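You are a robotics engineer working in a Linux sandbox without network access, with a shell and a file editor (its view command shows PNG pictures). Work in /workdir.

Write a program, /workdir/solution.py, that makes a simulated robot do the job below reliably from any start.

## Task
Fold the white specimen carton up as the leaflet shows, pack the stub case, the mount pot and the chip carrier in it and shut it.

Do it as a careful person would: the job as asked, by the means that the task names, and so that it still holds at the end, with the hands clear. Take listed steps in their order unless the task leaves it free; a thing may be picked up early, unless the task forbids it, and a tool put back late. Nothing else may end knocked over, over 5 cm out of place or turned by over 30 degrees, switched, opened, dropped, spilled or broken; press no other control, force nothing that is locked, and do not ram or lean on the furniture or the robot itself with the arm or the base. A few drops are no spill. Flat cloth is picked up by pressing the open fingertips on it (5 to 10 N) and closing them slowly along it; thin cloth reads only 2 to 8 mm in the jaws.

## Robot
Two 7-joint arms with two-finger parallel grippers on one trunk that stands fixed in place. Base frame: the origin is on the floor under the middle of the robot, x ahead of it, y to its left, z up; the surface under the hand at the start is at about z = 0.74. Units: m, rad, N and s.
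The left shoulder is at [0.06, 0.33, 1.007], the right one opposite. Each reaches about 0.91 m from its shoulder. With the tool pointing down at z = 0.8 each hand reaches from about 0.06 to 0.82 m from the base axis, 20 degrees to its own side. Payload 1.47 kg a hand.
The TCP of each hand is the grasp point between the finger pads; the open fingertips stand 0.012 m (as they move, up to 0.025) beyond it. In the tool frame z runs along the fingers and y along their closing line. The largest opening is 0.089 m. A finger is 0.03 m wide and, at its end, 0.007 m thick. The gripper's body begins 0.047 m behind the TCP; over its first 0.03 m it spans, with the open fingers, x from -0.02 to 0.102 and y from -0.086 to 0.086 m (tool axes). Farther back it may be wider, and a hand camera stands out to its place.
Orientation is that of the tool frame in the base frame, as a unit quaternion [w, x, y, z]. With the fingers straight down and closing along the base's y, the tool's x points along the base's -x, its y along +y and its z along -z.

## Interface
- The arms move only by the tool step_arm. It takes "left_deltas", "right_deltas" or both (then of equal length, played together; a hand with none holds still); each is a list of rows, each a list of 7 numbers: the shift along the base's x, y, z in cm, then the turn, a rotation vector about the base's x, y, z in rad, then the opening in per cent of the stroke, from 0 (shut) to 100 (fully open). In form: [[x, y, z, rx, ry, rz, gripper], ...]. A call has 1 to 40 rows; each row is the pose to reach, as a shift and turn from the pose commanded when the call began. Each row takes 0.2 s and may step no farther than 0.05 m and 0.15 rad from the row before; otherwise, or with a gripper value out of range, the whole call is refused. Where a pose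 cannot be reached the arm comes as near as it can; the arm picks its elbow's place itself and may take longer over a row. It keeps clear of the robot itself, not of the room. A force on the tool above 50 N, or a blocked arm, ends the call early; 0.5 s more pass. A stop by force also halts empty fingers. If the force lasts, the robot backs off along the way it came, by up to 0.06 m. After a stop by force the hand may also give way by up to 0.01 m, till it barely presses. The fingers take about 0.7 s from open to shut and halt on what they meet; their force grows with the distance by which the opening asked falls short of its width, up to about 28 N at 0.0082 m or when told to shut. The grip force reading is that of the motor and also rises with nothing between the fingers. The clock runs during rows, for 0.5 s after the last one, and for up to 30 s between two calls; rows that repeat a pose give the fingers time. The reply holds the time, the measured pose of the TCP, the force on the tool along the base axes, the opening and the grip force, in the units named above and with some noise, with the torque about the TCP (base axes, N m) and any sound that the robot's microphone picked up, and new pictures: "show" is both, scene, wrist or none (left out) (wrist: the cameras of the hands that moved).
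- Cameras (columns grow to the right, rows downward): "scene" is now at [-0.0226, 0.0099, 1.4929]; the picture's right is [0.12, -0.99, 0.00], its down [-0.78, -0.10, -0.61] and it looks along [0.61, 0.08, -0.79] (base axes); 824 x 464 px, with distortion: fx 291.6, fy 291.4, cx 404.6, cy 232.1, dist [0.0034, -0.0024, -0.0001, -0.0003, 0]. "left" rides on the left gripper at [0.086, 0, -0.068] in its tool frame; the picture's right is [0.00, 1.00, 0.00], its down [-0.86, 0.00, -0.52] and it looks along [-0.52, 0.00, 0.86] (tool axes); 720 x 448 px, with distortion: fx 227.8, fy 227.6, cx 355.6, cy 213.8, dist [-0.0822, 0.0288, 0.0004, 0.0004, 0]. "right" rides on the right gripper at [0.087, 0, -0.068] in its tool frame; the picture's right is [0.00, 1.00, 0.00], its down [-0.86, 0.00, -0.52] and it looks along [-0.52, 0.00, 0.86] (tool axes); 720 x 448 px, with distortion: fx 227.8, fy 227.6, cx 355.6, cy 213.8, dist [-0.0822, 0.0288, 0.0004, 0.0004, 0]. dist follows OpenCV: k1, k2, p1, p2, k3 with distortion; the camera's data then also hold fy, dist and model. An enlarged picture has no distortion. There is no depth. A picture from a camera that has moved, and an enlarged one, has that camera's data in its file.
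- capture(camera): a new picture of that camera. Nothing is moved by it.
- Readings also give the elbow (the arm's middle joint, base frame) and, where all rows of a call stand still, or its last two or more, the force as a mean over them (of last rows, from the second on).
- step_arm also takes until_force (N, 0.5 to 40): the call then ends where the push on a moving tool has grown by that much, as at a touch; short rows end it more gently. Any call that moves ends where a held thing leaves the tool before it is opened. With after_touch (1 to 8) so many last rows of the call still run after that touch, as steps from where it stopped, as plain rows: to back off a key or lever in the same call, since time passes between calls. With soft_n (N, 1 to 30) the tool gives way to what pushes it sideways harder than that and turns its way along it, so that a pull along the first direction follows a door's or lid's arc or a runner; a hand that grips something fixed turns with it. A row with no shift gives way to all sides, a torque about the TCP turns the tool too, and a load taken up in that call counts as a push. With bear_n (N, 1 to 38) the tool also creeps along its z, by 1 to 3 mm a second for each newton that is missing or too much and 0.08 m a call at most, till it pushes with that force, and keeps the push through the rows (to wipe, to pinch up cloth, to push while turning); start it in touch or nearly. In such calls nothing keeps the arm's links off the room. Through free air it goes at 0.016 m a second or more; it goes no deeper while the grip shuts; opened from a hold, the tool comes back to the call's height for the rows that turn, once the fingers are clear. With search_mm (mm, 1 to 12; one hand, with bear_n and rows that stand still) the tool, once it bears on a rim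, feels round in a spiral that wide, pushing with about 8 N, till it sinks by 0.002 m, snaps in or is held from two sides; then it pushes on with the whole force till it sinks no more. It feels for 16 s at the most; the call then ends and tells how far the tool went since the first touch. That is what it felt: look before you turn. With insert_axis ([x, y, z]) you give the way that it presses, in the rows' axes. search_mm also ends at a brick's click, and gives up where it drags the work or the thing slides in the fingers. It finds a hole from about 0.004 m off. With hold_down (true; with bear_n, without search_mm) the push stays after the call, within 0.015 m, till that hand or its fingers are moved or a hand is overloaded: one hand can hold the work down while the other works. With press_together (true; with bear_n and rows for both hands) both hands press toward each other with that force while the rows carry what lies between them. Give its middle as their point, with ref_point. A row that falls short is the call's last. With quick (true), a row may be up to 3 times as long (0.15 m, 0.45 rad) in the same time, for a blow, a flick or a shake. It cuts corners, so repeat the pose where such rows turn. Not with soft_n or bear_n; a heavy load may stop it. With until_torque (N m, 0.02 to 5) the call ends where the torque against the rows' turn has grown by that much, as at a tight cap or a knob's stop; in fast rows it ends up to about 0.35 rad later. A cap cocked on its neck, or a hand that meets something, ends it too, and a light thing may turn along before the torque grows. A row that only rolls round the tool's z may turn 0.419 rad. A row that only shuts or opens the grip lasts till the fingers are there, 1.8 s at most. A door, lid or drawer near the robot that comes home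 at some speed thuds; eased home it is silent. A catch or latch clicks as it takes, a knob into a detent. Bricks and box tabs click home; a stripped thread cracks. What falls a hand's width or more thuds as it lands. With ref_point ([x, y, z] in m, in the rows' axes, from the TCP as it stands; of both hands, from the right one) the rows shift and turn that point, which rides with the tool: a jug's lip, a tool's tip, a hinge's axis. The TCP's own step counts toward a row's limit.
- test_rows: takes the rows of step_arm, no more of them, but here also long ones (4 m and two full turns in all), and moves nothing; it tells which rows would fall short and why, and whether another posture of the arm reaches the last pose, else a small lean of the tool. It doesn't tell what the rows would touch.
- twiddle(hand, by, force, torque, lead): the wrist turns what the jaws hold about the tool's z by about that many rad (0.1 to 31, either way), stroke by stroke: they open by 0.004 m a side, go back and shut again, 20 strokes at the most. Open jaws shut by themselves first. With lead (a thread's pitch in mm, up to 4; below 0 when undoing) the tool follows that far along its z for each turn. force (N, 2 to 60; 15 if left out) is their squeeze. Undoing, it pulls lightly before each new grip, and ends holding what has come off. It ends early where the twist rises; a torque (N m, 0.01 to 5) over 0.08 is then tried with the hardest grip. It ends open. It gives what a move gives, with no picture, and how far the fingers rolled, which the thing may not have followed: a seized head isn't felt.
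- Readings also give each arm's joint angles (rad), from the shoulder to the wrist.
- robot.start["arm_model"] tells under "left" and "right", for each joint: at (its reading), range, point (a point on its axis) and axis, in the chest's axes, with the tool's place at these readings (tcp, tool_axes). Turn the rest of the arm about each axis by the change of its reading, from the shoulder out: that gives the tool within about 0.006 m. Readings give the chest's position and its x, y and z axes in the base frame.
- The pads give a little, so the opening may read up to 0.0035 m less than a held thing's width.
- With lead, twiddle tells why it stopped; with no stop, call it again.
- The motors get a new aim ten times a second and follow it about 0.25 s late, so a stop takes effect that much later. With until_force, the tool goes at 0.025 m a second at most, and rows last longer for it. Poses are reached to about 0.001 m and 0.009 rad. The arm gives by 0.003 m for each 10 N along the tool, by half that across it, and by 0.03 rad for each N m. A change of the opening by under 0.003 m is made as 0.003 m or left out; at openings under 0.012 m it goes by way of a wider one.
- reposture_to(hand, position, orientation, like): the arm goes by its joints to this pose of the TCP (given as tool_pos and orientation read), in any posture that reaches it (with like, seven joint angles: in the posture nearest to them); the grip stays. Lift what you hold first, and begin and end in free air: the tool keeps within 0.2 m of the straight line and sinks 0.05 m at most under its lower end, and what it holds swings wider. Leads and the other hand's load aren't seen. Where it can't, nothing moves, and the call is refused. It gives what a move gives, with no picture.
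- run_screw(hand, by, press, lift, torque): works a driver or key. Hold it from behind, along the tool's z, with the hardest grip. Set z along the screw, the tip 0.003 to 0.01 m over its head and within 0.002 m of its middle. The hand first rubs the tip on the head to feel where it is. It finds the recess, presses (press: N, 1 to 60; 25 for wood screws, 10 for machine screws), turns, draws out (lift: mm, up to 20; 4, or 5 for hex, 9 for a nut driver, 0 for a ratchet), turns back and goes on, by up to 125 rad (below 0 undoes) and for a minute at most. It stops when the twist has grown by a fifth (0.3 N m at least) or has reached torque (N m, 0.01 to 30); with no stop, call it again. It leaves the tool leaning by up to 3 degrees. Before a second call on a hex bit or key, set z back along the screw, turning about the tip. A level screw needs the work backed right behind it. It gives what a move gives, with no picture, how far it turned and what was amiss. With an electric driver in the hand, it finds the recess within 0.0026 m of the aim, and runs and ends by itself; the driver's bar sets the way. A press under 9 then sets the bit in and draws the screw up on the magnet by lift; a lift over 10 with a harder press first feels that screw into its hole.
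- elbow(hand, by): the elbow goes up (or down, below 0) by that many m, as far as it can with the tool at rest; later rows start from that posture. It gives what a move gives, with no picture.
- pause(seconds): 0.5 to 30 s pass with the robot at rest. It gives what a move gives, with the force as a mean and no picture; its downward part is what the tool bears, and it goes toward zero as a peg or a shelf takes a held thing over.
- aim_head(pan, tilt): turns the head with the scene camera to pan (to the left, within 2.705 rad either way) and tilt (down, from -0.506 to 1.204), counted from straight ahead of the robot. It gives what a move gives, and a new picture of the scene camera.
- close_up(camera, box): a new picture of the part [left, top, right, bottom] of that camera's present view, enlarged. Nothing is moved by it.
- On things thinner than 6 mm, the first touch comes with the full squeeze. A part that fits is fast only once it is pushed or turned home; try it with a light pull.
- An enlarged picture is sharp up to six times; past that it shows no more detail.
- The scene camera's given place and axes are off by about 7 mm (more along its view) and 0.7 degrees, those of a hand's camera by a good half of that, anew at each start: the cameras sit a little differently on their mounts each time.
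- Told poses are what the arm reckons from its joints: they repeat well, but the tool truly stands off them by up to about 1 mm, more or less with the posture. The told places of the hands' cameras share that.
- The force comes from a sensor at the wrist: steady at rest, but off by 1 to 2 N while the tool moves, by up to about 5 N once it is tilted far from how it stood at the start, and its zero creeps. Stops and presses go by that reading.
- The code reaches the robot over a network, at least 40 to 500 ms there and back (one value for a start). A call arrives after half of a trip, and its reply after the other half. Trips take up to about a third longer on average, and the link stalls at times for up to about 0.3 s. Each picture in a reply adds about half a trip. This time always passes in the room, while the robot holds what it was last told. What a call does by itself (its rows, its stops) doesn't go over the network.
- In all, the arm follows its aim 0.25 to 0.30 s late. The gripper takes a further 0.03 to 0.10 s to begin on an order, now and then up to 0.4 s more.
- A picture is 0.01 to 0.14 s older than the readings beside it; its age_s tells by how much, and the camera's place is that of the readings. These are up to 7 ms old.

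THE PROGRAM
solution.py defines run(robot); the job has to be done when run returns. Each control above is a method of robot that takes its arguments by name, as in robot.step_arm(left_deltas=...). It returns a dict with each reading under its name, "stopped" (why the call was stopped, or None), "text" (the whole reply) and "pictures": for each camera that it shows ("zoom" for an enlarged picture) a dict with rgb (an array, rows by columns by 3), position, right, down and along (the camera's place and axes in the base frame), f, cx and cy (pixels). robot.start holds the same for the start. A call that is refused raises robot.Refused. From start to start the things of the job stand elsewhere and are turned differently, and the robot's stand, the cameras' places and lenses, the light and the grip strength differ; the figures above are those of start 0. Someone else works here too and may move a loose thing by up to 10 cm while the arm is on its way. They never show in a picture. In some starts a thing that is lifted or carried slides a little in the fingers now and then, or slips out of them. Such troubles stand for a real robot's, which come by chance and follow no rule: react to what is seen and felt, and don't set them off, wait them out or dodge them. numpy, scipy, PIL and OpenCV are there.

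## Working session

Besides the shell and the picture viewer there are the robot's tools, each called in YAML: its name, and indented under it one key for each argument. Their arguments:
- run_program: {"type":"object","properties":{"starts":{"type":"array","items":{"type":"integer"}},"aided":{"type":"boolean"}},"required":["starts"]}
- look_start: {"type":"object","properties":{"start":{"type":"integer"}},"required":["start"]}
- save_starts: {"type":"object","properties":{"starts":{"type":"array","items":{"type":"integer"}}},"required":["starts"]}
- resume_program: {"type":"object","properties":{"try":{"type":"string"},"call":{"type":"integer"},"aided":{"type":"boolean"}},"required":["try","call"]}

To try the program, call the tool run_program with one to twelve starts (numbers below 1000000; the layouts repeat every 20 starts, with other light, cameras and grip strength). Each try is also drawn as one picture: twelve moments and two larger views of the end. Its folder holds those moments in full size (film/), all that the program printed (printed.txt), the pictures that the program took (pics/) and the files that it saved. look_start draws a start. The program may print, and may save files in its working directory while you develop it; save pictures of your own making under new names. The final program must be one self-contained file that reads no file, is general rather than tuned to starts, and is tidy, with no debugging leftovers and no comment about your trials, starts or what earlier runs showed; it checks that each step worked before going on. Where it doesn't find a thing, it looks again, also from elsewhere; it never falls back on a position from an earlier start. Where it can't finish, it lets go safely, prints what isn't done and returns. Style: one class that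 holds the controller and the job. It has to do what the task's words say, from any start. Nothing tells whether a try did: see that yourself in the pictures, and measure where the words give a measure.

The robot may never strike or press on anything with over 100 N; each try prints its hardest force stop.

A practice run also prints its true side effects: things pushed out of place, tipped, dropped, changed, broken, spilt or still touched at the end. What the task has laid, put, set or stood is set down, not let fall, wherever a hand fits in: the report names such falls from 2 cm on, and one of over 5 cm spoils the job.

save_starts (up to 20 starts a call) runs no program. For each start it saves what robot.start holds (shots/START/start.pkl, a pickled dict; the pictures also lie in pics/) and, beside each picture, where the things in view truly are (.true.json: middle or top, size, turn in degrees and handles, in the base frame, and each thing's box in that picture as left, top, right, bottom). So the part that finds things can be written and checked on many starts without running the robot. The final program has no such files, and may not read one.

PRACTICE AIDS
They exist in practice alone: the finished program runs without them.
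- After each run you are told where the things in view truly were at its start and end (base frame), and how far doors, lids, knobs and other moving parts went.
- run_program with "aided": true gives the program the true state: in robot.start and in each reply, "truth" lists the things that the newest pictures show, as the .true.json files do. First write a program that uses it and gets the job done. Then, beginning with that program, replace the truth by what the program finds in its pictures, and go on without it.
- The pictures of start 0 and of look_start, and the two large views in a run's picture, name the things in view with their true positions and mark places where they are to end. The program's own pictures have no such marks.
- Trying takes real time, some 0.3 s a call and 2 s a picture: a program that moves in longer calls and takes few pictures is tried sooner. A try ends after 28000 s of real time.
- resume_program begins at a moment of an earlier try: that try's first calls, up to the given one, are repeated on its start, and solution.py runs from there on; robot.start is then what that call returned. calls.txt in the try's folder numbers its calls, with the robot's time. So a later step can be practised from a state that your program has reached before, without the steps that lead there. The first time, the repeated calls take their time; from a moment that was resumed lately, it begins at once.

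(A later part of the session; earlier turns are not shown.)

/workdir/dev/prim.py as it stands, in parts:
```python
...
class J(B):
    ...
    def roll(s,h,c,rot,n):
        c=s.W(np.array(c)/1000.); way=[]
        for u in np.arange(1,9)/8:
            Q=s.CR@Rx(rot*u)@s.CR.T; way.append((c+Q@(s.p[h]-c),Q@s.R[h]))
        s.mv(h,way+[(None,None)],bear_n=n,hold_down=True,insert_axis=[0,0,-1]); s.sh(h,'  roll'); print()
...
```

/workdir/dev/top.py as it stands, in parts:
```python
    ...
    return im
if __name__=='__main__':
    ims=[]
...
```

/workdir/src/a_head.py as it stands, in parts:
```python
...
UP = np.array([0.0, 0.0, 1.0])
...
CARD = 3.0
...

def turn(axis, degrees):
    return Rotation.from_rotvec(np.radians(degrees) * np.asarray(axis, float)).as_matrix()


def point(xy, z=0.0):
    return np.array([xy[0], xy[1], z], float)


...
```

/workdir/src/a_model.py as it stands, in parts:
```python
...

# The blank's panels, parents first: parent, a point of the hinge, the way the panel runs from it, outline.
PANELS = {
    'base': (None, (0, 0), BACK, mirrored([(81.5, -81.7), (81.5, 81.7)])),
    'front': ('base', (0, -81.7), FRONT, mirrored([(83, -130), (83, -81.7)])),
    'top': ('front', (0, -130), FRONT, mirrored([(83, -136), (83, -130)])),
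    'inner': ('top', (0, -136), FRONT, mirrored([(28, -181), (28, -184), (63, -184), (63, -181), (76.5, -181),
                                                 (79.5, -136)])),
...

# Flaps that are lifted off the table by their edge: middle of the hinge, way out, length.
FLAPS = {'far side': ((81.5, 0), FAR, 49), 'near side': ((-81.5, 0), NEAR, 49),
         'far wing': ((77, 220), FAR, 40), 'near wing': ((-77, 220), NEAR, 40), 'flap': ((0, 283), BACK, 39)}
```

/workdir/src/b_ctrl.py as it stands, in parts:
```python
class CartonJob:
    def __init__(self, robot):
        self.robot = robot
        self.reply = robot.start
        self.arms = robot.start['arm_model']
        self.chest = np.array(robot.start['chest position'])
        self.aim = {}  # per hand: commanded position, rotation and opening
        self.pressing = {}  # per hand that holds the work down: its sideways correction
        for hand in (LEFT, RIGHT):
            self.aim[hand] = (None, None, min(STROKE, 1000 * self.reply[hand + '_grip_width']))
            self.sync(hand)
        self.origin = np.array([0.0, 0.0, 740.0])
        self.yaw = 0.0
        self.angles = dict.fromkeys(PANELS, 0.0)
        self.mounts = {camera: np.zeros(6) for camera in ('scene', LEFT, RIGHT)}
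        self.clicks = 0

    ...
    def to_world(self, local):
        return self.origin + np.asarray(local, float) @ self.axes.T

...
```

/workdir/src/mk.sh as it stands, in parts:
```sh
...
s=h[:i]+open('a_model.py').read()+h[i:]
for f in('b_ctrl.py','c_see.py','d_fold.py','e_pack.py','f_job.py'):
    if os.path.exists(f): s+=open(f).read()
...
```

View /tmp/m.png

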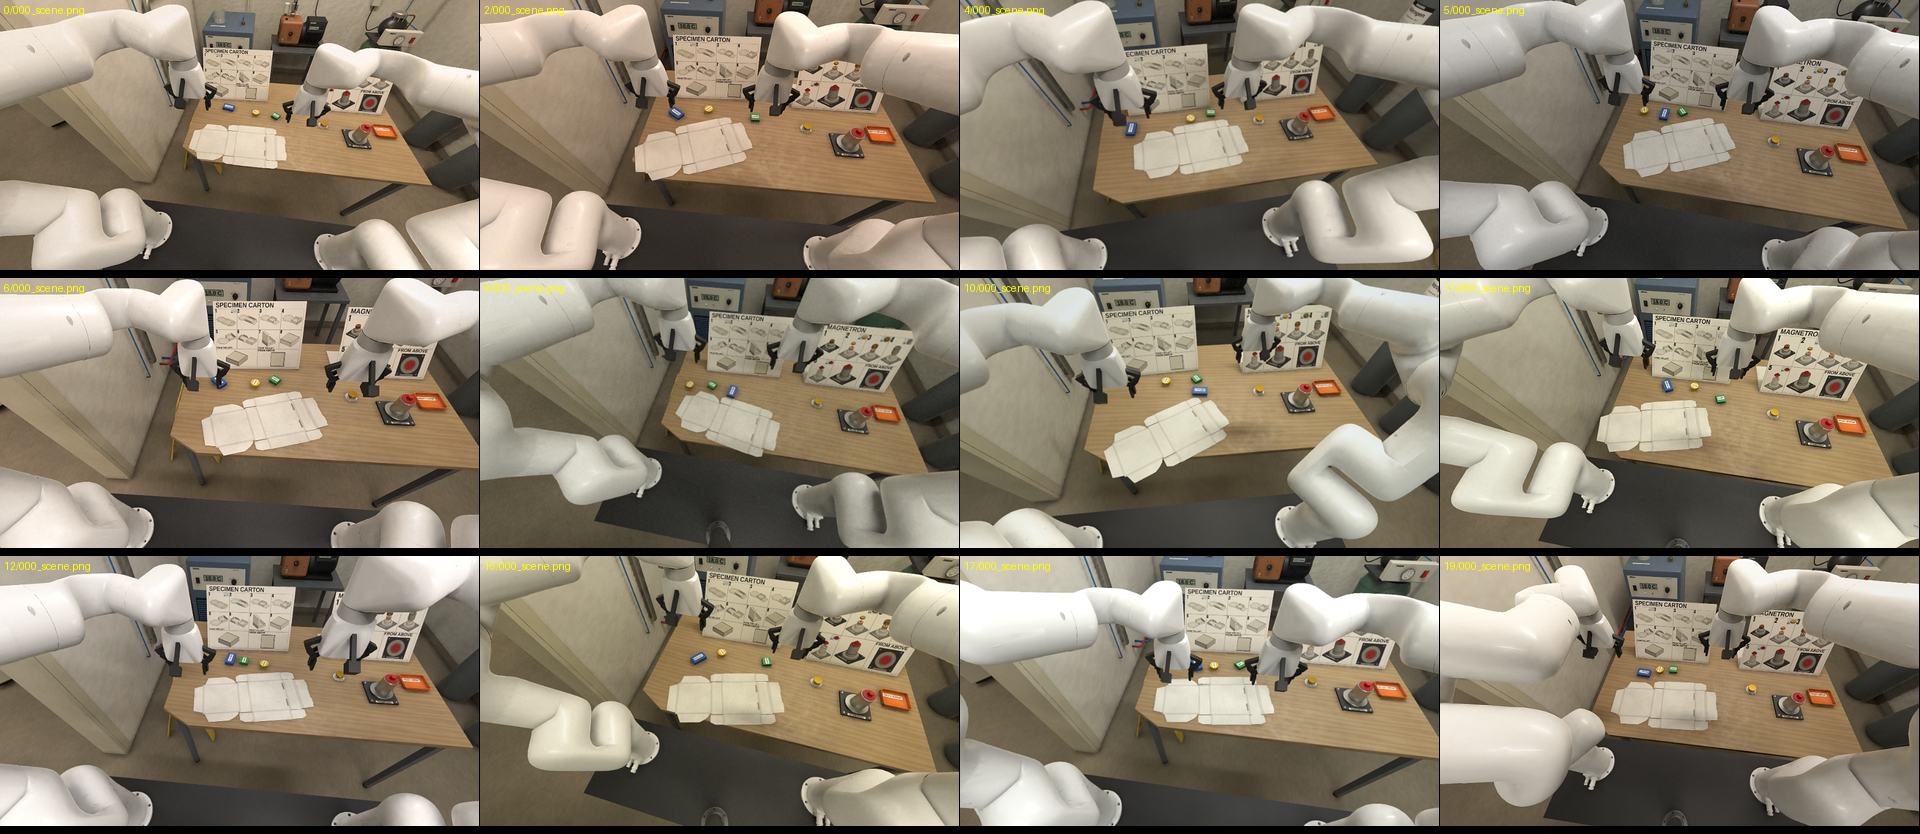

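```bash
cd /workdir; cat > dev/rec.py <<'E'
import pickle,glob,cv2,numpy as np
def load(f):
    r=pickle.load(open(f,'rb'))
    for p in r['pics'].values(): p['rgb']=cv2.imdecode(p['rgb'],1)
    return r
def recs(run): return [load(f) for f in sorted(glob.glob('/workdir/runs/%s/rec*.pkl'%run))]
def sheet(ims,cols,w,out='/tmp/m.png'):
    h=int(w*448/720); rows=(len(ims)+cols-1)//cols; W=np.zeros((rows*h,cols*w,3),np.uint8)
    for i,(t,im) in enumerate(ims):
        im=cv2.resize(im,(w,h),interpolation=cv2.INTER_AREA); cv2.putText(im,t,(3,14),0,0.45,(255,255,0),1); W[i//cols*h:(i//cols+1)*h,i%cols*w:(i%cols+1)*w]=im
    cv2.imwrite(out,W[...,::-1])
E
cd dev; python3 - <<'E'
from rec import *
R=recs('044_start1'); ims=[]
for i,r in enumerate(R):
    for c,p in r['pics'].items():
        if i in(0,3,5,6,8,10,11,13,16,18,19,20,22,24,26,27,28,29,30): ims.append(('%d %s %s'%(i,r['tag'],c),p['rgb']))
print(len(R),len(ims)); sheet(ims[:36],6,330)
E
```

```text
31 36
```

View /tmp/m.png

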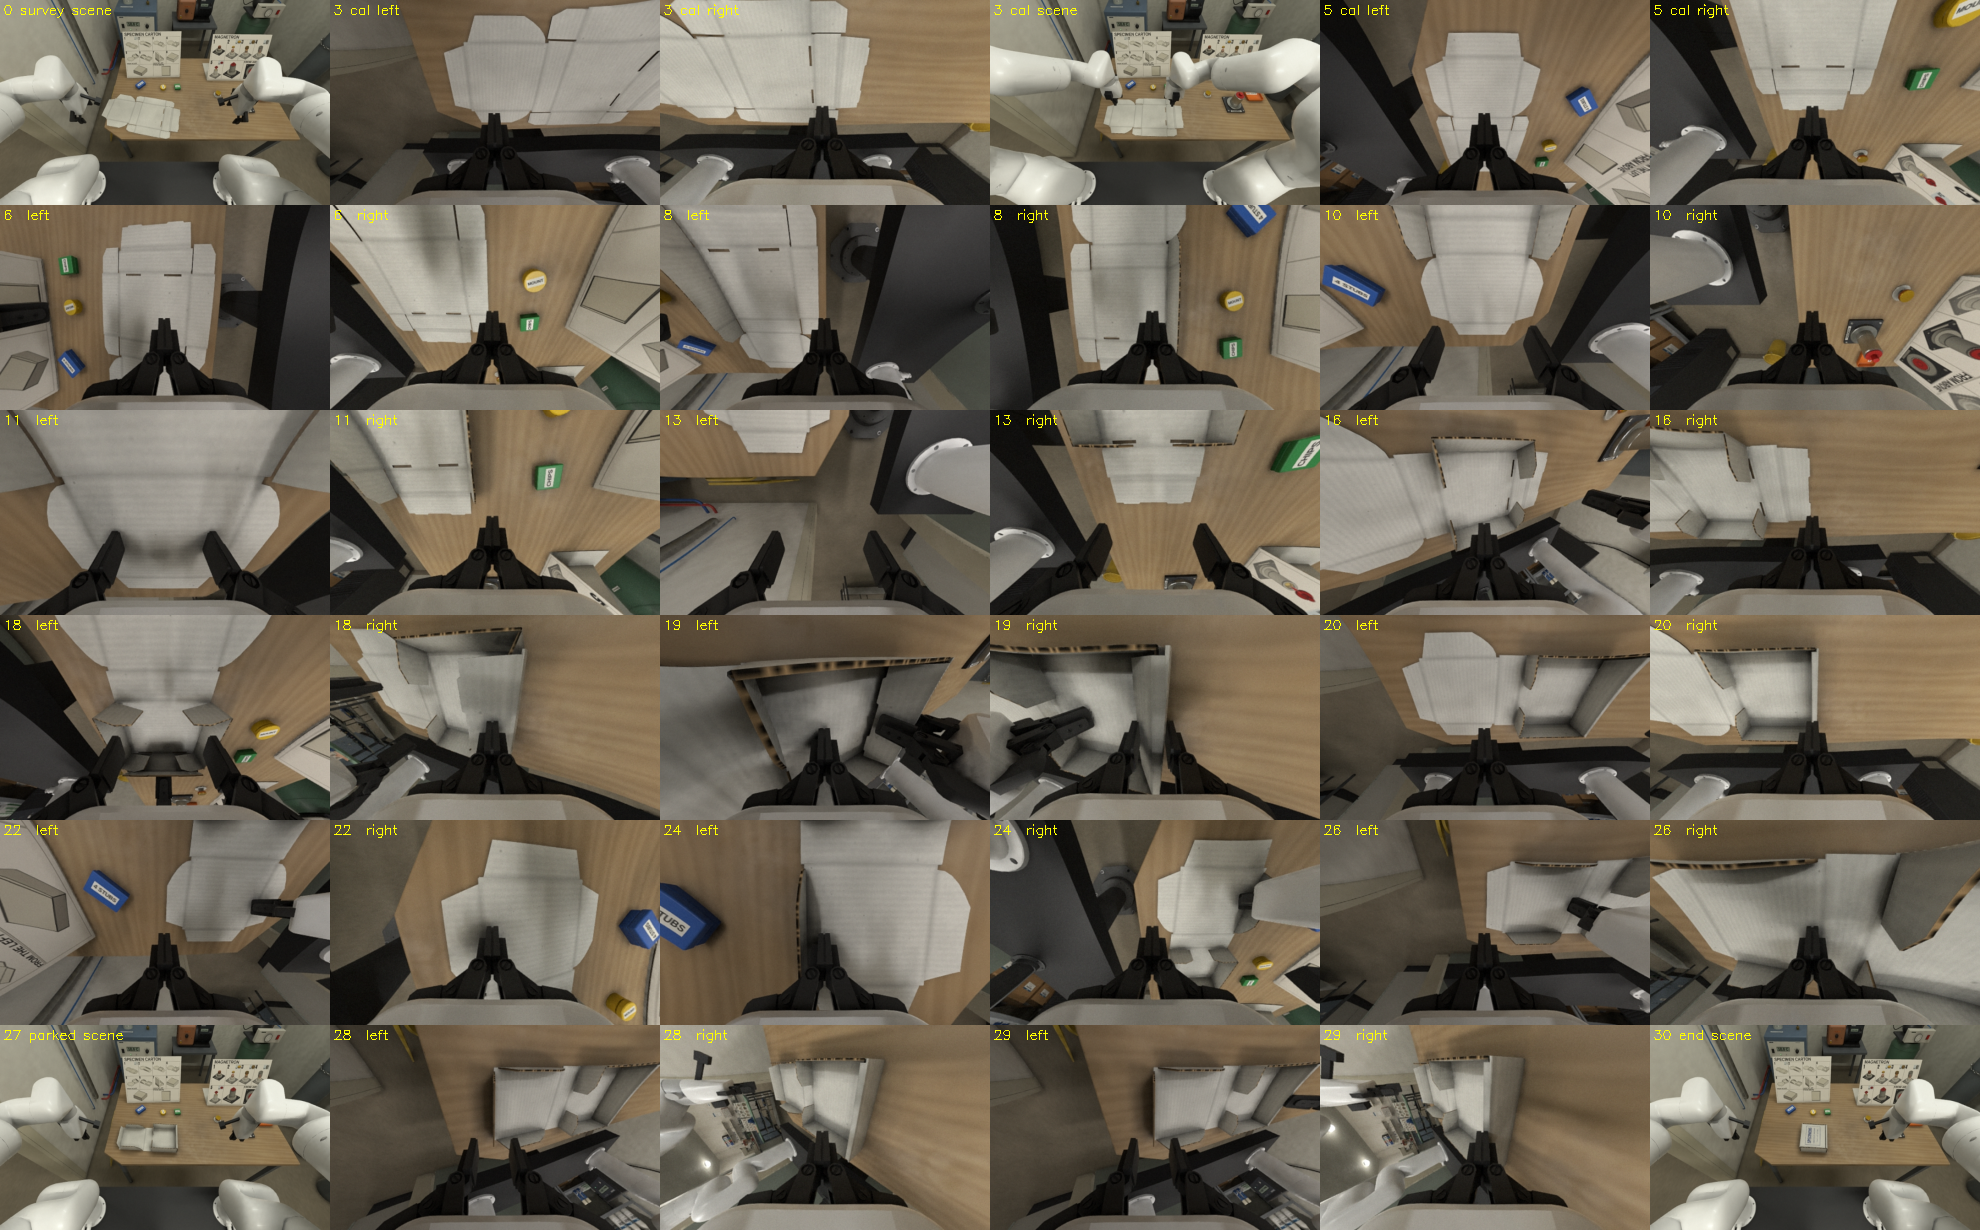

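```bash
cd /workdir/dev; python3 - <<'E'
from rec import *
import glob
# ratio B/R histogram modes per camera
def modes(rgb):
    f=cv2.blur(rgb.astype(np.float32),(5,5)); m=f[...,0]>50; q=(f[...,2]/(f[...,0]+1))[m]
    h,e=np.histogram(q,60,(0.2,1.4)); h=np.convolve(h,[1,2,1],'same'); pk=[i for i in range(1,59) if h[i]>h[i-1] and h[i]>=h[i+1] and h[i]>0.1*h.max()]
    return ' '.join('%.2f'%(e[i]+.01) for i in pk)+' p5=%.2f p10=%.2f'%tuple(np.percentile(q,[5,10]))
for n in range(0,20,2):
    print(n,' | '.join(modes(cv2.imread('../shots/%d/pics/000_%s.png'%(n,c))[...,::-1]) for c in('scene','left','right')))
R=recs('044_start1')
for i in(3,11,13,19,26,28): print(i,' | '.join(modes(R[i]['pics'][c]['rgb']) for c in('left','right')))
print(R[3]['pics']['left'].keys(),R[3]['pics']['left']['dist'],R[3]['pics']['left']['position'])
E
```

```text
0 0.55 0.65 0.77 0.83 p5=0.55 p10=0.60 | 0.57 0.69 0.81 p5=0.57 p10=0.58 | 0.55 0.67 0.79 0.87 p5=0.54 p10=0.55
2 0.53 0.63 0.81 p5=0.51 p10=0.53 | 0.51 0.63 0.77 p5=0.50 p10=0.51 | 0.57 0.83 p5=0.55 p10=0.56
4 0.57 0.69 0.79 0.89 p5=0.56 p10=0.58 | 0.55 0.71 0.81 p5=0.55 p10=0.55 | 0.53 0.77 p5=0.50 p10=0.51
6 0.57 0.67 0.81 0.89 p5=0.56 p10=0.58 | 0.55 0.67 0.79 0.85 p5=0.55 p10=0.56 | 0.55 0.67 0.77 0.83 p5=0.52 p10=0.53
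8 0.59 0.69 0.83 0.89 p5=0.57 p10=0.60 | 0.61 0.77 0.87 p5=0.60 p10=0.61 | 0.55 0.81 p5=0.52 p10=0.53
10 0.61 0.71 0.83 0.91 p5=0.59 p10=0.62 | 0.55 0.69 0.79 0.85 p5=0.55 p10=0.56 | 0.57 0.81 0.85 p5=0.54 p10=0.55
12 0.61 0.71 0.87 0.93 p5=0.59 p10=0.61 | 0.61 0.73 0.89 p5=0.59 p10=0.61 | 0.57 0.69 0.81 0.87 p5=0.55 p10=0.57
14 0.69 0.79 0.95 1.03 p5=0.67 p10=0.72 | 0.65 0.77 0.93 p5=0.64 p10=0.65 | 0.65 0.77 0.91 p5=0.62 p10=0.63
16 0.63 0.75 0.87 0.95 p5=0.61 p10=0.63 | 0.53 0.67 0.75 0.81 p5=0.52 p10=0.53 | 0.57 0.85 p5=0.53 p10=0.55
18 0.55 0.67 0.75 0.83 p5=0.53 p10=0.55 | 0.51 0.63 0.73 0.77 p5=0.50 p10=0.50 | 0.49 0.75 p5=0.47 p10=0.48
3 0.59 0.73 0.83 0.91 p5=0.58 p10=0.61 | 0.61 0.75 0.83 0.91 p5=0.59 p10=0.60
11 0.59 0.91 p5=0.58 p10=0.59 | 0.63 0.85 0.89 p5=0.60 p10=0.61
13 0.61 0.75 0.85 p5=0.59 p10=0.61 | 0.61 0.75 0.91 p5=0.59 p10=0.60
19 0.61 0.89 p5=0.60 p10=0.61 | 0.61 0.89 p5=0.60 p10=0.61
26 0.63 0.73 0.85 0.91 p5=0.60 p10=0.62 | 0.59 0.91 p5=0.59 p10=0.60
28 0.61 0.73 0.85 0.91 p5=0.60 p10=0.61 | 0.63 0.89 p5=0.61 p10=0.62
dict_keys(['position', 'right', 'down', 'along', 'f', 'cx', 'cy', 'fy', 'dist', 'model', 'age_s', 'rgb']) [-0.0822  0.0288  0.0004  0.0004  0.    ] [0.5162 0.2009 0.9526]
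```

```bash
cd /workdir; cat > src/c_see.py <<'E'
    # ------------------------------------------------------------------ pictures

    def look(self, camera):
        """A picture with a map that is bright on white card and dark on wood, shadows and cut edges."""
        view = dict(self.call('capture', camera=camera)['pictures'][camera], camera=camera)
        rgb = cv2.GaussianBlur(view['rgb'].astype(np.float32), (0, 0), 0.7)
        red, blue = rgb[..., 0], rgb[..., 2]
        ratio = cv2.blur(blue, (5, 5)) / cv2.blur(red + 1, (5, 5))
        wood = float(np.percentile(ratio[red > 50], 7))
        return dict(view, red=red, wood=wood, card=np.maximum(blue / wood - red, 0) / 0.48)

    def camera_frame(self, view):
        mount = self.mounts[view['camera']]
        axes = np.array([view['right'], view['down'], view['along']])
        return 1000 * np.array(view['position']) + mount[:3] @ axes, turn(mount[3:], 1) @ axes

    def project(self, view, world):
        eye, axes = self.camera_frame(view)
        x, y, depth = np.moveaxis((world - eye) @ axes.T, -1, 0)
        x, y = np.array([x, y]) / np.maximum(depth, np.hypot(x, y) / 4)
        k1, k2, p1, p2, _ = view['dist']
        r2 = x * x + y * y
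        scale = 1 + k1 * r2 + k2 * r2 * r2 + 2 * p1 * y + 2 * p2 * x
        return np.stack([view['cx'] + view['f'] * (x * scale + p2 * r2),
                         view['cy'] + view['fy'] * (y * scale + p1 * r2)], -1)

    @staticmethod
    def sample(image, pixels):
        return cv2.remap(image, pixels.astype(np.float32), None, cv2.INTER_LINEAR, borderValue=0)

    def top_view(self, view, image, corner, size, step, z):
        """The image as it lies on the level `z` above the table; rows run along the base's x."""
        grid = np.moveaxis(np.mgrid[0:size[0]:step, 0:size[1]:step, 0:1][..., 0], 0, -1)
        return self.sample(image, self.project(view, grid + point(corner, self.origin[2] + z)))

    # ------------------------------------------------------------------ the carton in pictures

    def frames(self):
        """For each panel, the rotation and shift from the flat blank to where it is now."""
        frames = {None: (self.axes, self.origin)}
        for name, (parent, hinge, out, _) in PANELS.items():
            rotation, shift = frames[parent]
            if self.angles[name]:
                bend, hinge = turn([out[1], -out[0], 0], self.angles[name]), point(hinge, CARD / 2)
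                rotation, shift = rotation @ bend, shift + rotation @ (hinge - bend @ hinge)
            frames[name] = rotation, shift
        return frames

    def outline(self, view, names=PANELS):
        """Points round the panels' faces that are turned to the camera, and points just beyond them."""
        frames, eye = self.frames(), self.camera_frame(view)[0]
        found = []
        for name in names:
            rotation, shift = frames[name]
            face = CARD * UP * ((eye - shift) @ rotation[:, 2] > CARD / 2)
            found.append((RIMS[name] + face) @ rotation.T + shift)
        return np.concatenate(found, axis=1)

    def profiles(self, view, points, reach):
        """Across each outline point: its pixel, the way out, and how clearly card ends at each offset."""
        pixels, along, beyond = self.project(view, points)
        normals = (along - pixels)[:, ::-1] * [1, -1]
        normals *= np.sign(((beyond - pixels) * normals).sum(1))[:, None]
        normals /= np.linalg.norm(normals, axis=1)[:, None] + 1e-9
        lines = pixels[:, None] + np.arange(-reach - 2, reach + 3)[:, None] * normals[:, None]
        card, red = self.sample(view['card'], lines), self.sample(view['red'], lines)
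        inside, outside = card[:, :-4], card[:, 4:]
        steps = (inside - outside) / (inside + 8) * (inside > np.maximum(0.6 * red[:, :-4], 30))
        lit = self.sample(view['red'], pixels[:, None] + (reach + np.array([[3], [6], [9]])) * normals[:, None])
        return pixels, normals, steps * (lit.max(1, keepdims=True) > 0.35 * inside), card[:, 1:-3] - card[:, 3:-1]

    def edges(self, view, reach):
        """Match the model's visible edges in a picture. Also returns how many of them could be expected."""
        points = self.outline(view)
        pixels, normals, steps, slopes = self.profiles(view, points, reach)
        owner = np.repeat(np.arange(1, len(PANELS) + 1), [RIMS[name].shape[1] for name in PANELS])
        eye = self.camera_frame(view)[0]
        drawn = np.zeros(view['card'].shape, np.uint8)
        for index in sorted(set(owner), key=lambda index: (
                points[0, owner == index, 2].max() > self.origin[2] + 15,
                -np.linalg.norm(points[0, owner == index].mean(0) - eye))):
            cv2.fillPoly(drawn, [np.round(pixels[owner == index]).astype(np.int32)], int(index))
        inner, outer = (cv2.remap(drawn, (pixels + offset * normals)[None].astype(np.float32), None,
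                                  cv2.INTER_NEAREST)[0] for offset in (-1.5, 4))
        usable = (inner == owner) & ((outer == 0) | (points[0, :, 2] > self.origin[2] + 15))
        strength = slopes * (steps > 0.45) / (1 + (np.arange(-reach, reach + 1) / reach) ** 2)
        best = np.clip(strength.argmax(1), 1, 2 * reach - 1)
        before, peak, after = (slopes[np.arange(len(best)), best + shift] for shift in (-1, 0, 1))
        offsets = best - reach + 0.5 * (after - before) / np.maximum(2 * peak - before - after, 1e-3)
        matched = usable & (strength.max(1) > 0) & (peak >= np.maximum(before, after))
        expected = usable & (outer == 0) & (self.sample(view['red'], pixels[None])[0] > 45)
        return np.flatnonzero(matched), (pixels + offsets[:, None] * normals)[matched], normals[matched], expected

    def fit(self, views, reaches=(12, 6, 3, 2), cameras=(), freedom=30.0):
        """Adjust the carton's place, its loose folds and these cameras' mounts to the pictures.

        Returns the share of the expected outline that was found where the model has it.
        """
        loose = sorted(self.loose)
        start = np.concatenate([self.origin[:2], [self.yaw], [self.angles[name] for name in loose]]
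                               + [self.mounts[camera] for camera in cameras])
        spread = np.array([freedom, freedom, freedom / 3] + [8] * len(loose) + [5, 5, 5, 0.5, 0.5, 0.5] * len(cameras))

        def misses(change, matches):
            state = start + spread * change
            self.origin[:2], self.yaw = state[:2], state[2]
            self.angles.update(zip(loose, state[3:]))
            self.mounts.update(zip(cameras, state[3 + len(loose):].reshape(-1, 6)))
            return [((self.project(view, self.outline(view)[0, index]) - targets) * normals).sum(1)
                    for view, (index, targets, normals, _) in zip(views, matches)]

        change = np.zeros(len(start))
        for reach in reaches:
            matches = [self.edges(view, reach) for view in views]
            for _ in range(3):
                errors = np.concatenate(misses(change, matches))
                slopes = np.transpose([(np.concatenate(misses(change + 0.002 * unit, matches)) - errors) / 0.002
                                       for unit in np.eye(len(start))])
                weighted = slopes.T * 0.3 / (1 + (errors / (0.25 * reach)) ** 2)
                change = change - np.linalg.solve(weighted @ slopes + np.eye(len(start)), weighted @ errors + change)
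            errors = misses(change, matches)
        self.debug = matches, errors
        found = sum(expected[index[np.abs(error) < 1.5]].sum() for (index, _, _, expected), error in zip(matches, errors))
        return found / max(30, sum(match[3].sum() for match in matches))

    def fold_angle(self, views, name):
        """Try the whole range of one fold against the pictures and keep the angle that fits best."""
        scores = {}
        for angle in range(-10, 125):
            self.angles[name] = float(angle)
            scores[angle] = sum(np.clip(self.profiles(view, self.outline(view, [name]), 0)[2], 0, None).sum()
                                for view in views)
        self.angles[name] = float(max(scores, key=scores.get))
        return self.angles[name]

    def search(self, view):
        """Slide and turn the carton's silhouette over a top view of the whole work place."""
        step, corner, half = 4, np.array([-150, -750]), 88
        card = self.top_view(view, np.clip(view['card'] / (view['red'] + 25), 0.3, 0.75), corner, (1300, 1500), step, 0)
        eye, best = self.camera_frame(view)[0], (-np.inf,)
        for self.yaw in range(-180, 180, 3):
            shape = np.zeros((2 * half + 1, 2 * half + 1), np.float32)
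            for name in PANELS:
                rays = self.outline(view, [name])[0] - eye
                ground = eye + rays * (self.origin[2] - eye[2]) / rays[:, 2:] - self.origin
                cv2.fillPoly(shape, [np.round(ground[:, 1::-1] / step + half).astype(np.int32)], 1)
            ring = cv2.dilate(shape, np.ones((11, 11))) - shape
            _, score, _, (column, row) = cv2.minMaxLoc(
                cv2.matchTemplate(card, shape / shape.sum() - ring / ring.sum(), cv2.TM_CCORR))
            best = max(best, (score, self.yaw, row + half, column + half))
        self.yaw, self.origin[:2] = best[1], corner + step * np.array(best[2:])

E
python3 - <<'E'
s=open('/workdir/src/a_model.py').read()
s=s.replace('''

# The blank's panels''','''

def rim(outline):
    """Points every 4 mm round an outline, the same a little farther along it, and a little outside it."""
    rows = []
    for start, end in zip(np.array(outline), np.roll(outline, -1, axis=0)):
        length = np.linalg.norm(end - start)
        dx, dy = (end - start) / length
        count = max(1, round(length / 4))
        for x, y in start + np.outer(np.arange(0.5, count) / count, end - start):
            rows.append([(x, y, 0), (x + dx, y + dy, 0), (x + dy, y - dx, 0)])
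    return np.swapaxes(rows, 0, 1)


# The blank's panels''',1)
s=s.replace('''

# Flaps that''','''
RIMS = {name: rim(panel[3]) for name, panel in PANELS.items()}

# Flaps that''')
open('/workdir/src/a_model.py','w').write(s)
s=open('/workdir/src/b_ctrl.py').read()
s=s.replace("        self.mounts =","        self.loose = set()  # folds whose angle is not held by anything\n        self.mounts =")
open('/workdir/src/b_ctrl.py','w').write(s)
E
cat > dev/off.py <<'E'
import sys,subprocess,pickle,numpy as np,cv2,time
from rec import *
src=''
h=open('/workdir/src/a_head.py').read(); i=h.index('def turn(')
src=h[:i]+open('/workdir/src/a_model.py').read()+h[i:]
import os
for f in('b_ctrl.py','c_see.py','d_fold.py','e_pack.py','f_job.py'):
    if os.path.exists('/workdir/src/'+f): src+=open('/workdir/src/'+f).read()
exec(compile(src,'sol','exec'))
class Rb: start=pickle.load(open('/workdir/shots/0/start.pkl','rb'))
class Off(CartonJob):
    def __init__(s): CartonJob.__init__(s,Rb)
    def call(s,c,camera): return {'pictures':{camera:s.pics[camera]}}
    def note(s,*a): pass
    def views(s,r,cams=None):
        s.pics=r['pics']; return [s.look(c) for c in r['pics'] if not cams or c in cams]
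    def err(s,p): return np.r_[(s.origin[:2]-p[:2])@s.axes[:2,:2],s.yaw-p[2]]
    def draw(s,v,k=2,reach=3):
        im=cv2.resize(v['rgb'],None,fx=k,fy=k,interpolation=cv2.INTER_CUBIC); idx,t,n,ex=s.edges(v,reach); px=s.project(v,s.outline(v)[0])
        for j,p in enumerate(px):
            if ex[j] or j in idx: cv2.circle(im,tuple(np.round((p+.5)*k-.5).astype(int).tolist()),1,(0,255,0) if j in idx else (255,0,0),-1)
        return im
np.set_printoptions(precision=2,suppress=True,linewidth=200)
if __name__=='__main__':
    for n,P in PANELS.items():
        o=np.array(P[3]); print(n,np.sign((o[:,0]*np.roll(o[:,1],-1)-o[:,1]*np.roll(o[:,0],-1)).sum()),end='; ')
E
cd dev; python3 off.py; cat > t1.py <<'E'
from off import *
for run in('044_start1','044_start3','044_start7','044_start8','044_start13','044_start14'):
    R=recs(run); s=Off(); s.origin[:2]=450,-50
    v=s.views(R[0]); t=time.time(); s.search(v[0]); e0=s.err(R[0]['pose']); t1=time.time()-t; q=s.fit(v,(6,3,2)); print(run,'search',e0,'fit',s.err(R[0]['pose']),'q%.2f t%.1f'%(q,t1))
    cal=[r for r in R if r['tag']=='cal']; V=sum((s.views(r) for r in cal),[]); p=cal[0]['pose']
    s.origin[:2]=p[:2]+[4,-4]; s.yaw=p[2]+1; t=time.time(); q=s.fit(V,(12,6,3,2,2),cameras=('left','right','scene'))
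    print('   cal',s.err(p),'q%.2f t%.1f'%(q,time.time()-t),'rms',np.array([np.sqrt(np.mean(np.clip(e,-1.5,1.5)**2)) for e in s.debug[1]]),s.mounts['left'],s.mounts['right'])
    if run=='044_start1': sheet([('',s.draw(V[i])) for i in(0,1,5,6)],2,1000)
E
python3 t1.py
```

```text
base 1.0; front 1.0; top 1; inner 1.0; back 1.0; lid 1; flap 1; far side 1.0; far front ear 1.0; far back ear 1.0; far wing 1; near side 1.0; near front ear 1.0; near back ear 1.0; near wing 1; 044_start1 search [-16.42   9.65  -1.42] fit [-12.48  10.51  -0.03] q0.70 t0.5
   cal [ 0.27 -0.26 -0.06] q0.69 t0.8 rms [0.6  0.71 0.37 0.7  0.45 0.54 0.54] [-0.56 -2.44  1.87  0.53 -0.39 -0.04] [ 0.88  7.09  4.55  0.24  0.13 -0.04]
044_start3 search [-0.21 -7.6   0.02] fit [ 0.19 -3.21  0.76] q0.70 t0.6
   cal [-0.7  -0.15 -0.02] q0.64 t0.9 rms [0.54 0.61 0.4  0.7  0.38 0.52 0.59] [-0.17  0.06  0.77  0.39 -0.17  0.23] [ 2.01 -1.34  0.83 -0.55 -0.28  0.17]
044_start7 search [-2.73 -4.96  0.33] fit [-0.93 -3.74  0.96] q0.64 t0.7
   cal [0.26 0.54 0.2 ] q0.65 t1.2 rms [0.59 0.66 0.4  0.67 0.38 0.39 0.54] [ 1.37 -2.41  4.54  0.05 -0.12  0.46] [ 1.21  2.76 -1.55 -0.3  -0.45  0.41]
044_start8 search [-0.62 12.75 -0.5 ] fit [-0.75 10.95  0.23] q0.91 t0.6
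   cal [-0.51  0.78  0.03] q0.67 t1.1 rms [0.63 0.39 0.34 0.66 0.36 0.56 0.33] [ 0.29 -0.09 -1.56  0.   -0.49  0.54] [ 0.33  3.85 -6.82  0.39 -0.27  0.08]
044_start13 search [-0.73  1.38  2.13] fit [-2.34  2.4   0.68] q0.73 t0.7
   cal [ 0.05  0.55 -0.05] q0.65 t1.1 rms [0.69 0.55 0.29 0.62 0.29 0.48 0.72] [-3.33 -1.42 -1.3   0.31  0.14 -0.14] [-4.17 -0.82  3.5  -0.12  0.42  0.13]
044_start14 search [-6.95 -7.67 -0.49] fit [-5.35 -9.59  0.17] q0.85 t0.7
   cal [0.03 0.26 0.03] q0.69 t1.1 rms [0.5  0.59 0.33 0.61 0.35 0.52 0.64] [-0.12  2.17  1.91  0.42  0.23  0.18] [-0.16 -0.2   5.57  0.35  0.13 -0.72]
```

View /tmp/m.png

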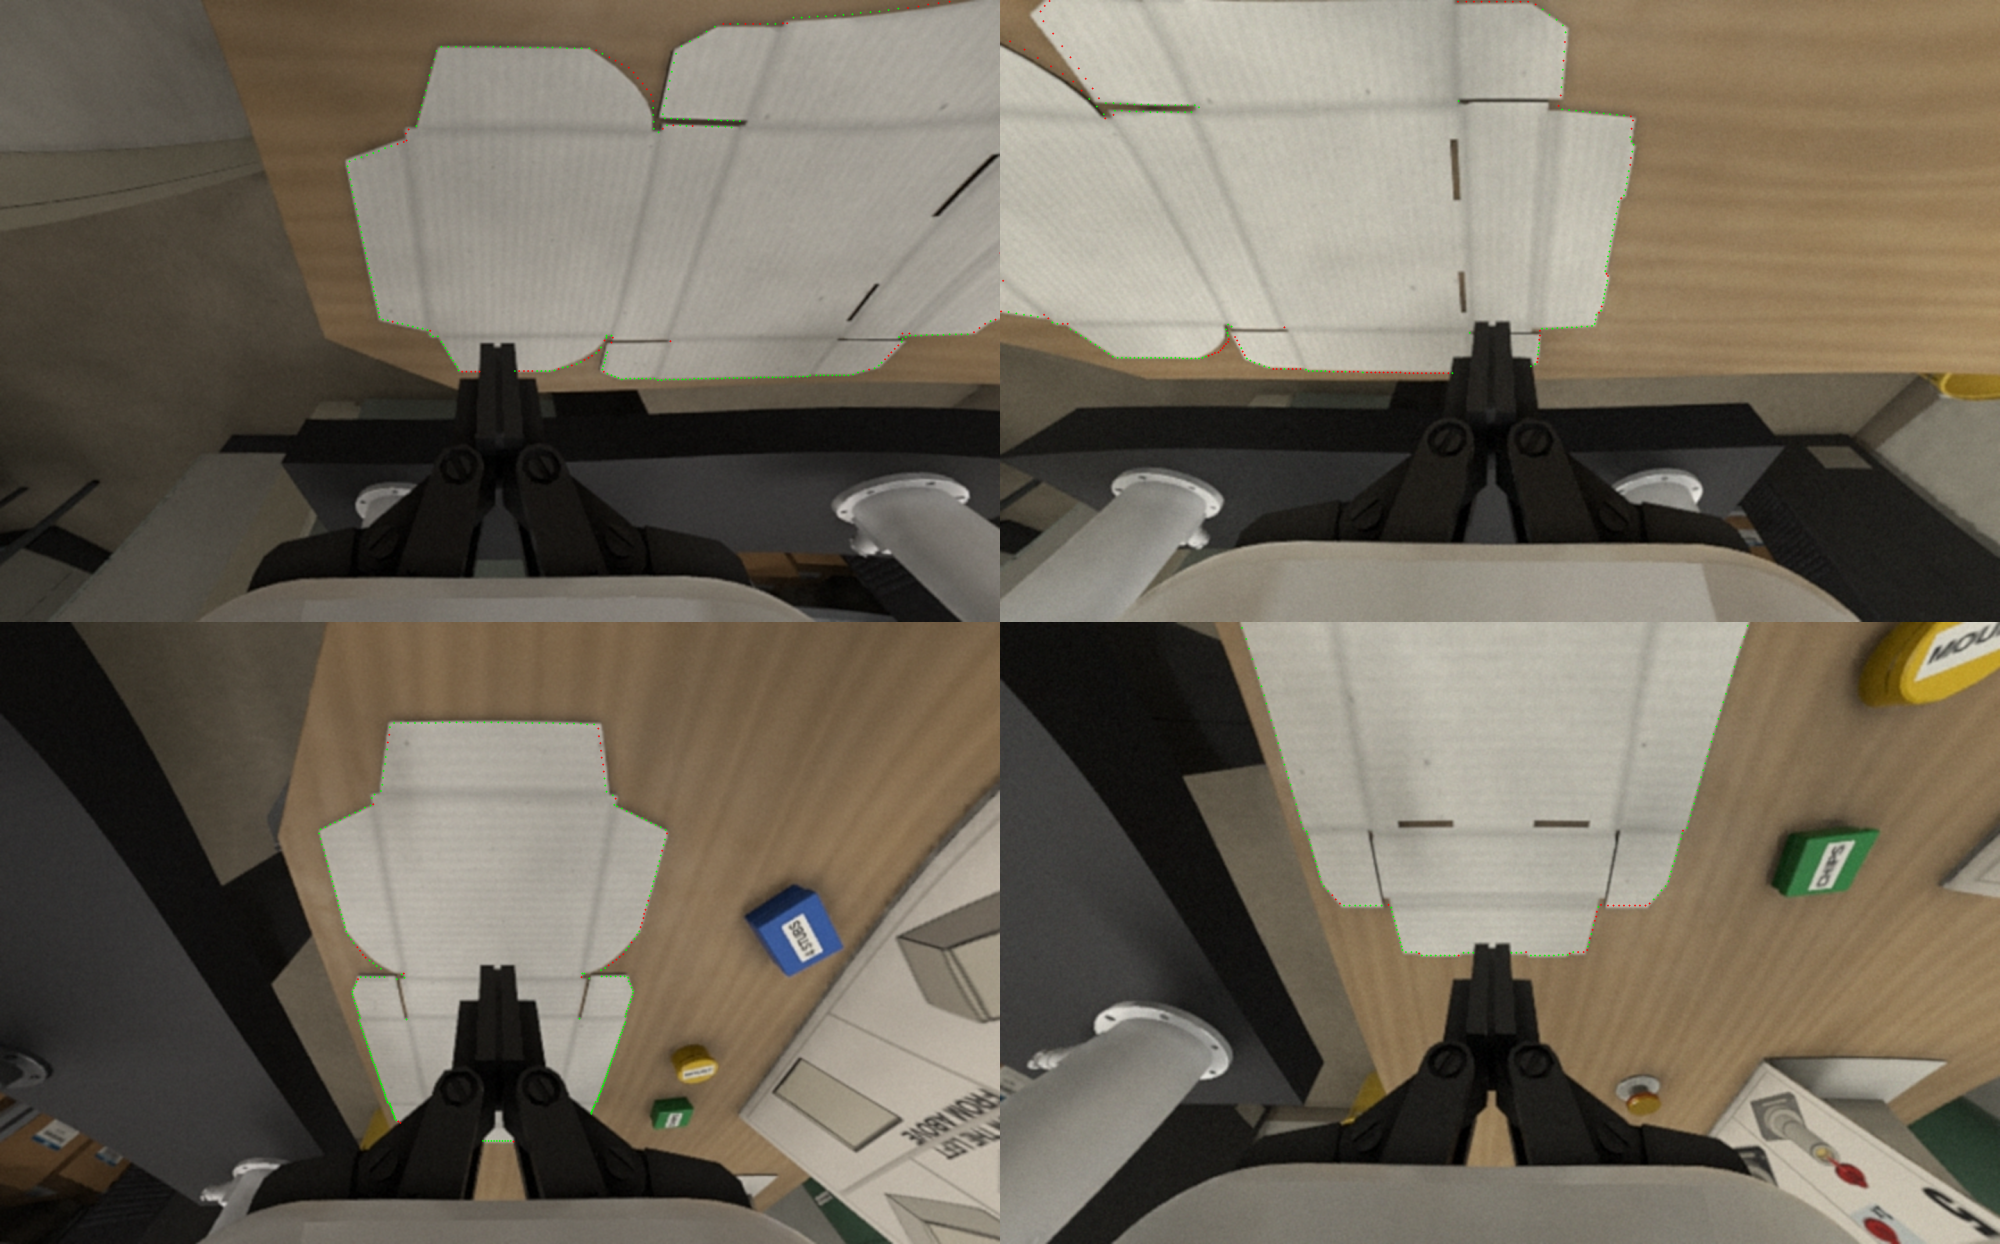

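```bash
cd /workdir/dev; cat > t2.py <<'E'
from off import *
st=0.25; xs=np.arange(0,140,st); ys=np.arange(-195,335,st); G=np.stack([*np.meshgrid(xs,ys),np.full((len(ys),len(xs)),3.)],-1)
acc=np.zeros(G.shape[:2]); W=np.zeros(G.shape[:2])+1e-6
for run in('044_start1','044_start3','044_start7','044_start8','044_start13','044_start14'):
    R=recs(run); s=Off(); cal=[r for r in R if r['tag']=='cal']; V=sum((s.views(r,('left','right')) for r in cal),[]); p=cal[0]['pose']
    s.origin[:2]=p[:2]; s.yaw=p[2]; s.fit(V,(12,6,3,2,2),cameras=('left','right'))
    for v in V:
        eye=s.camera_frame(v)[0]
        for m in(1,-1):
            P=s.to_world(G*[m,1,1]); px=s.project(v,P); c=s.sample(v['card'],px); red=s.sample(v['red'],px)
            lev=cv2.dilate(cv2.blur(c,(15,15)),np.ones((41,41))); ok=cv2.erode((cv2.dilate(red,np.ones((17,17)))>55).astype(np.uint8),np.ones((31,31)))*(px[...,1]<215+0.35*np.abs(px[...,0]-356))*(px[...,1]>4)*(abs(px[...,0]-360)<355)*(px[...,1]<340)
            w=ok/np.linalg.norm(P-eye,axis=-1)**4*1e9; acc+=w*c/np.maximum(lev,60); W+=w
A=acc/W; m=(A>0.52).astype(np.uint8); cs=cv2.findContours(m,cv2.RETR_LIST,cv2.CHAIN_APPROX_NONE)[0]
for c in sorted(cs,key=len)[::-1][:2]:
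    print([tuple(q) for q in np.round(cv2.approxPolyDP(c,1.6,True)[:,0]*st+[0,-195],1).tolist()])
cv2.imwrite('/tmp/m.png',np.clip(A.T[::-1]*255,0,255).astype(np.uint8))
E
python3 t2.py
```

```text
[(60.0, -186.5), (30.2, -186.5), (26.0, -183.5), (0.0, -183.5), (0.0, 322.0), (60.0, 321.8), (61.8, 318.5), (71.8, 284.5), (73.5, 283.0), (76.0, 282.8), (77.5, 281.8), (78.2, 276.2), (80.0, 274.8), (116.0, 260.2), (117.0, 258.8), (117.2, 179.5), (110.0, 164.5), (101.0, 150.8), (91.8, 141.2), (85.0, 137.0), (78.8, 135.5), (77.8, 134.0), (77.8, 131.2), (78.8, 130.0), (80.8, 129.8), (81.8, 128.5), (81.8, 83.2), (82.5, 80.2), (83.8, 79.0), (85.0, 80.2), (84.8, 129.2), (85.0, 132.0), (86.0, 133.0), (117.2, 133.0), (118.8, 131.8), (127.8, 113.5), (128.0, 80.0), (129.5, 78.2), (130.0, 76.5), (130.5, 8.5), (130.2, -77.5), (128.2, -81.5), (128.5, -118.2), (119.5, -137.0), (118.0, -138.8), (87.0, -139.0), (85.8, -138.2), (85.2, -135.8), (85.0, -100.0), (84.5, -98.2), (84.0, -100.0), (84.0, -128.5), (83.0, -130.8), (79.8, -132.0), (79.2, -133.8), (76.5, -182.2), (75.8, -183.2), (74.0, -183.8), (63.5, -183.8)]
[(137.0, 63.2), (135.5, 87.2), (135.0, 87.2), (135.0, 86.5), (134.5, 91.8), (135.0, 106.5), (135.5, 107.0), (135.0, 109.2), (137.0, 108.5), (137.8, 110.8), (139.0, 111.5), (139.0, 109.5), (138.0, 107.0), (138.5, 106.0), (137.0, 104.2), (139.0, 104.0), (139.8, 103.2), (139.8, 100.5), (139.0, 100.2), (139.8, 100.0), (139.8, 96.2), (138.0, 96.0), (139.8, 95.8), (139.8, 89.5), (139.0, 89.2), (139.8, 88.5), (139.2, 64.2), (138.8, 63.8), (138.2, 64.5)]
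```

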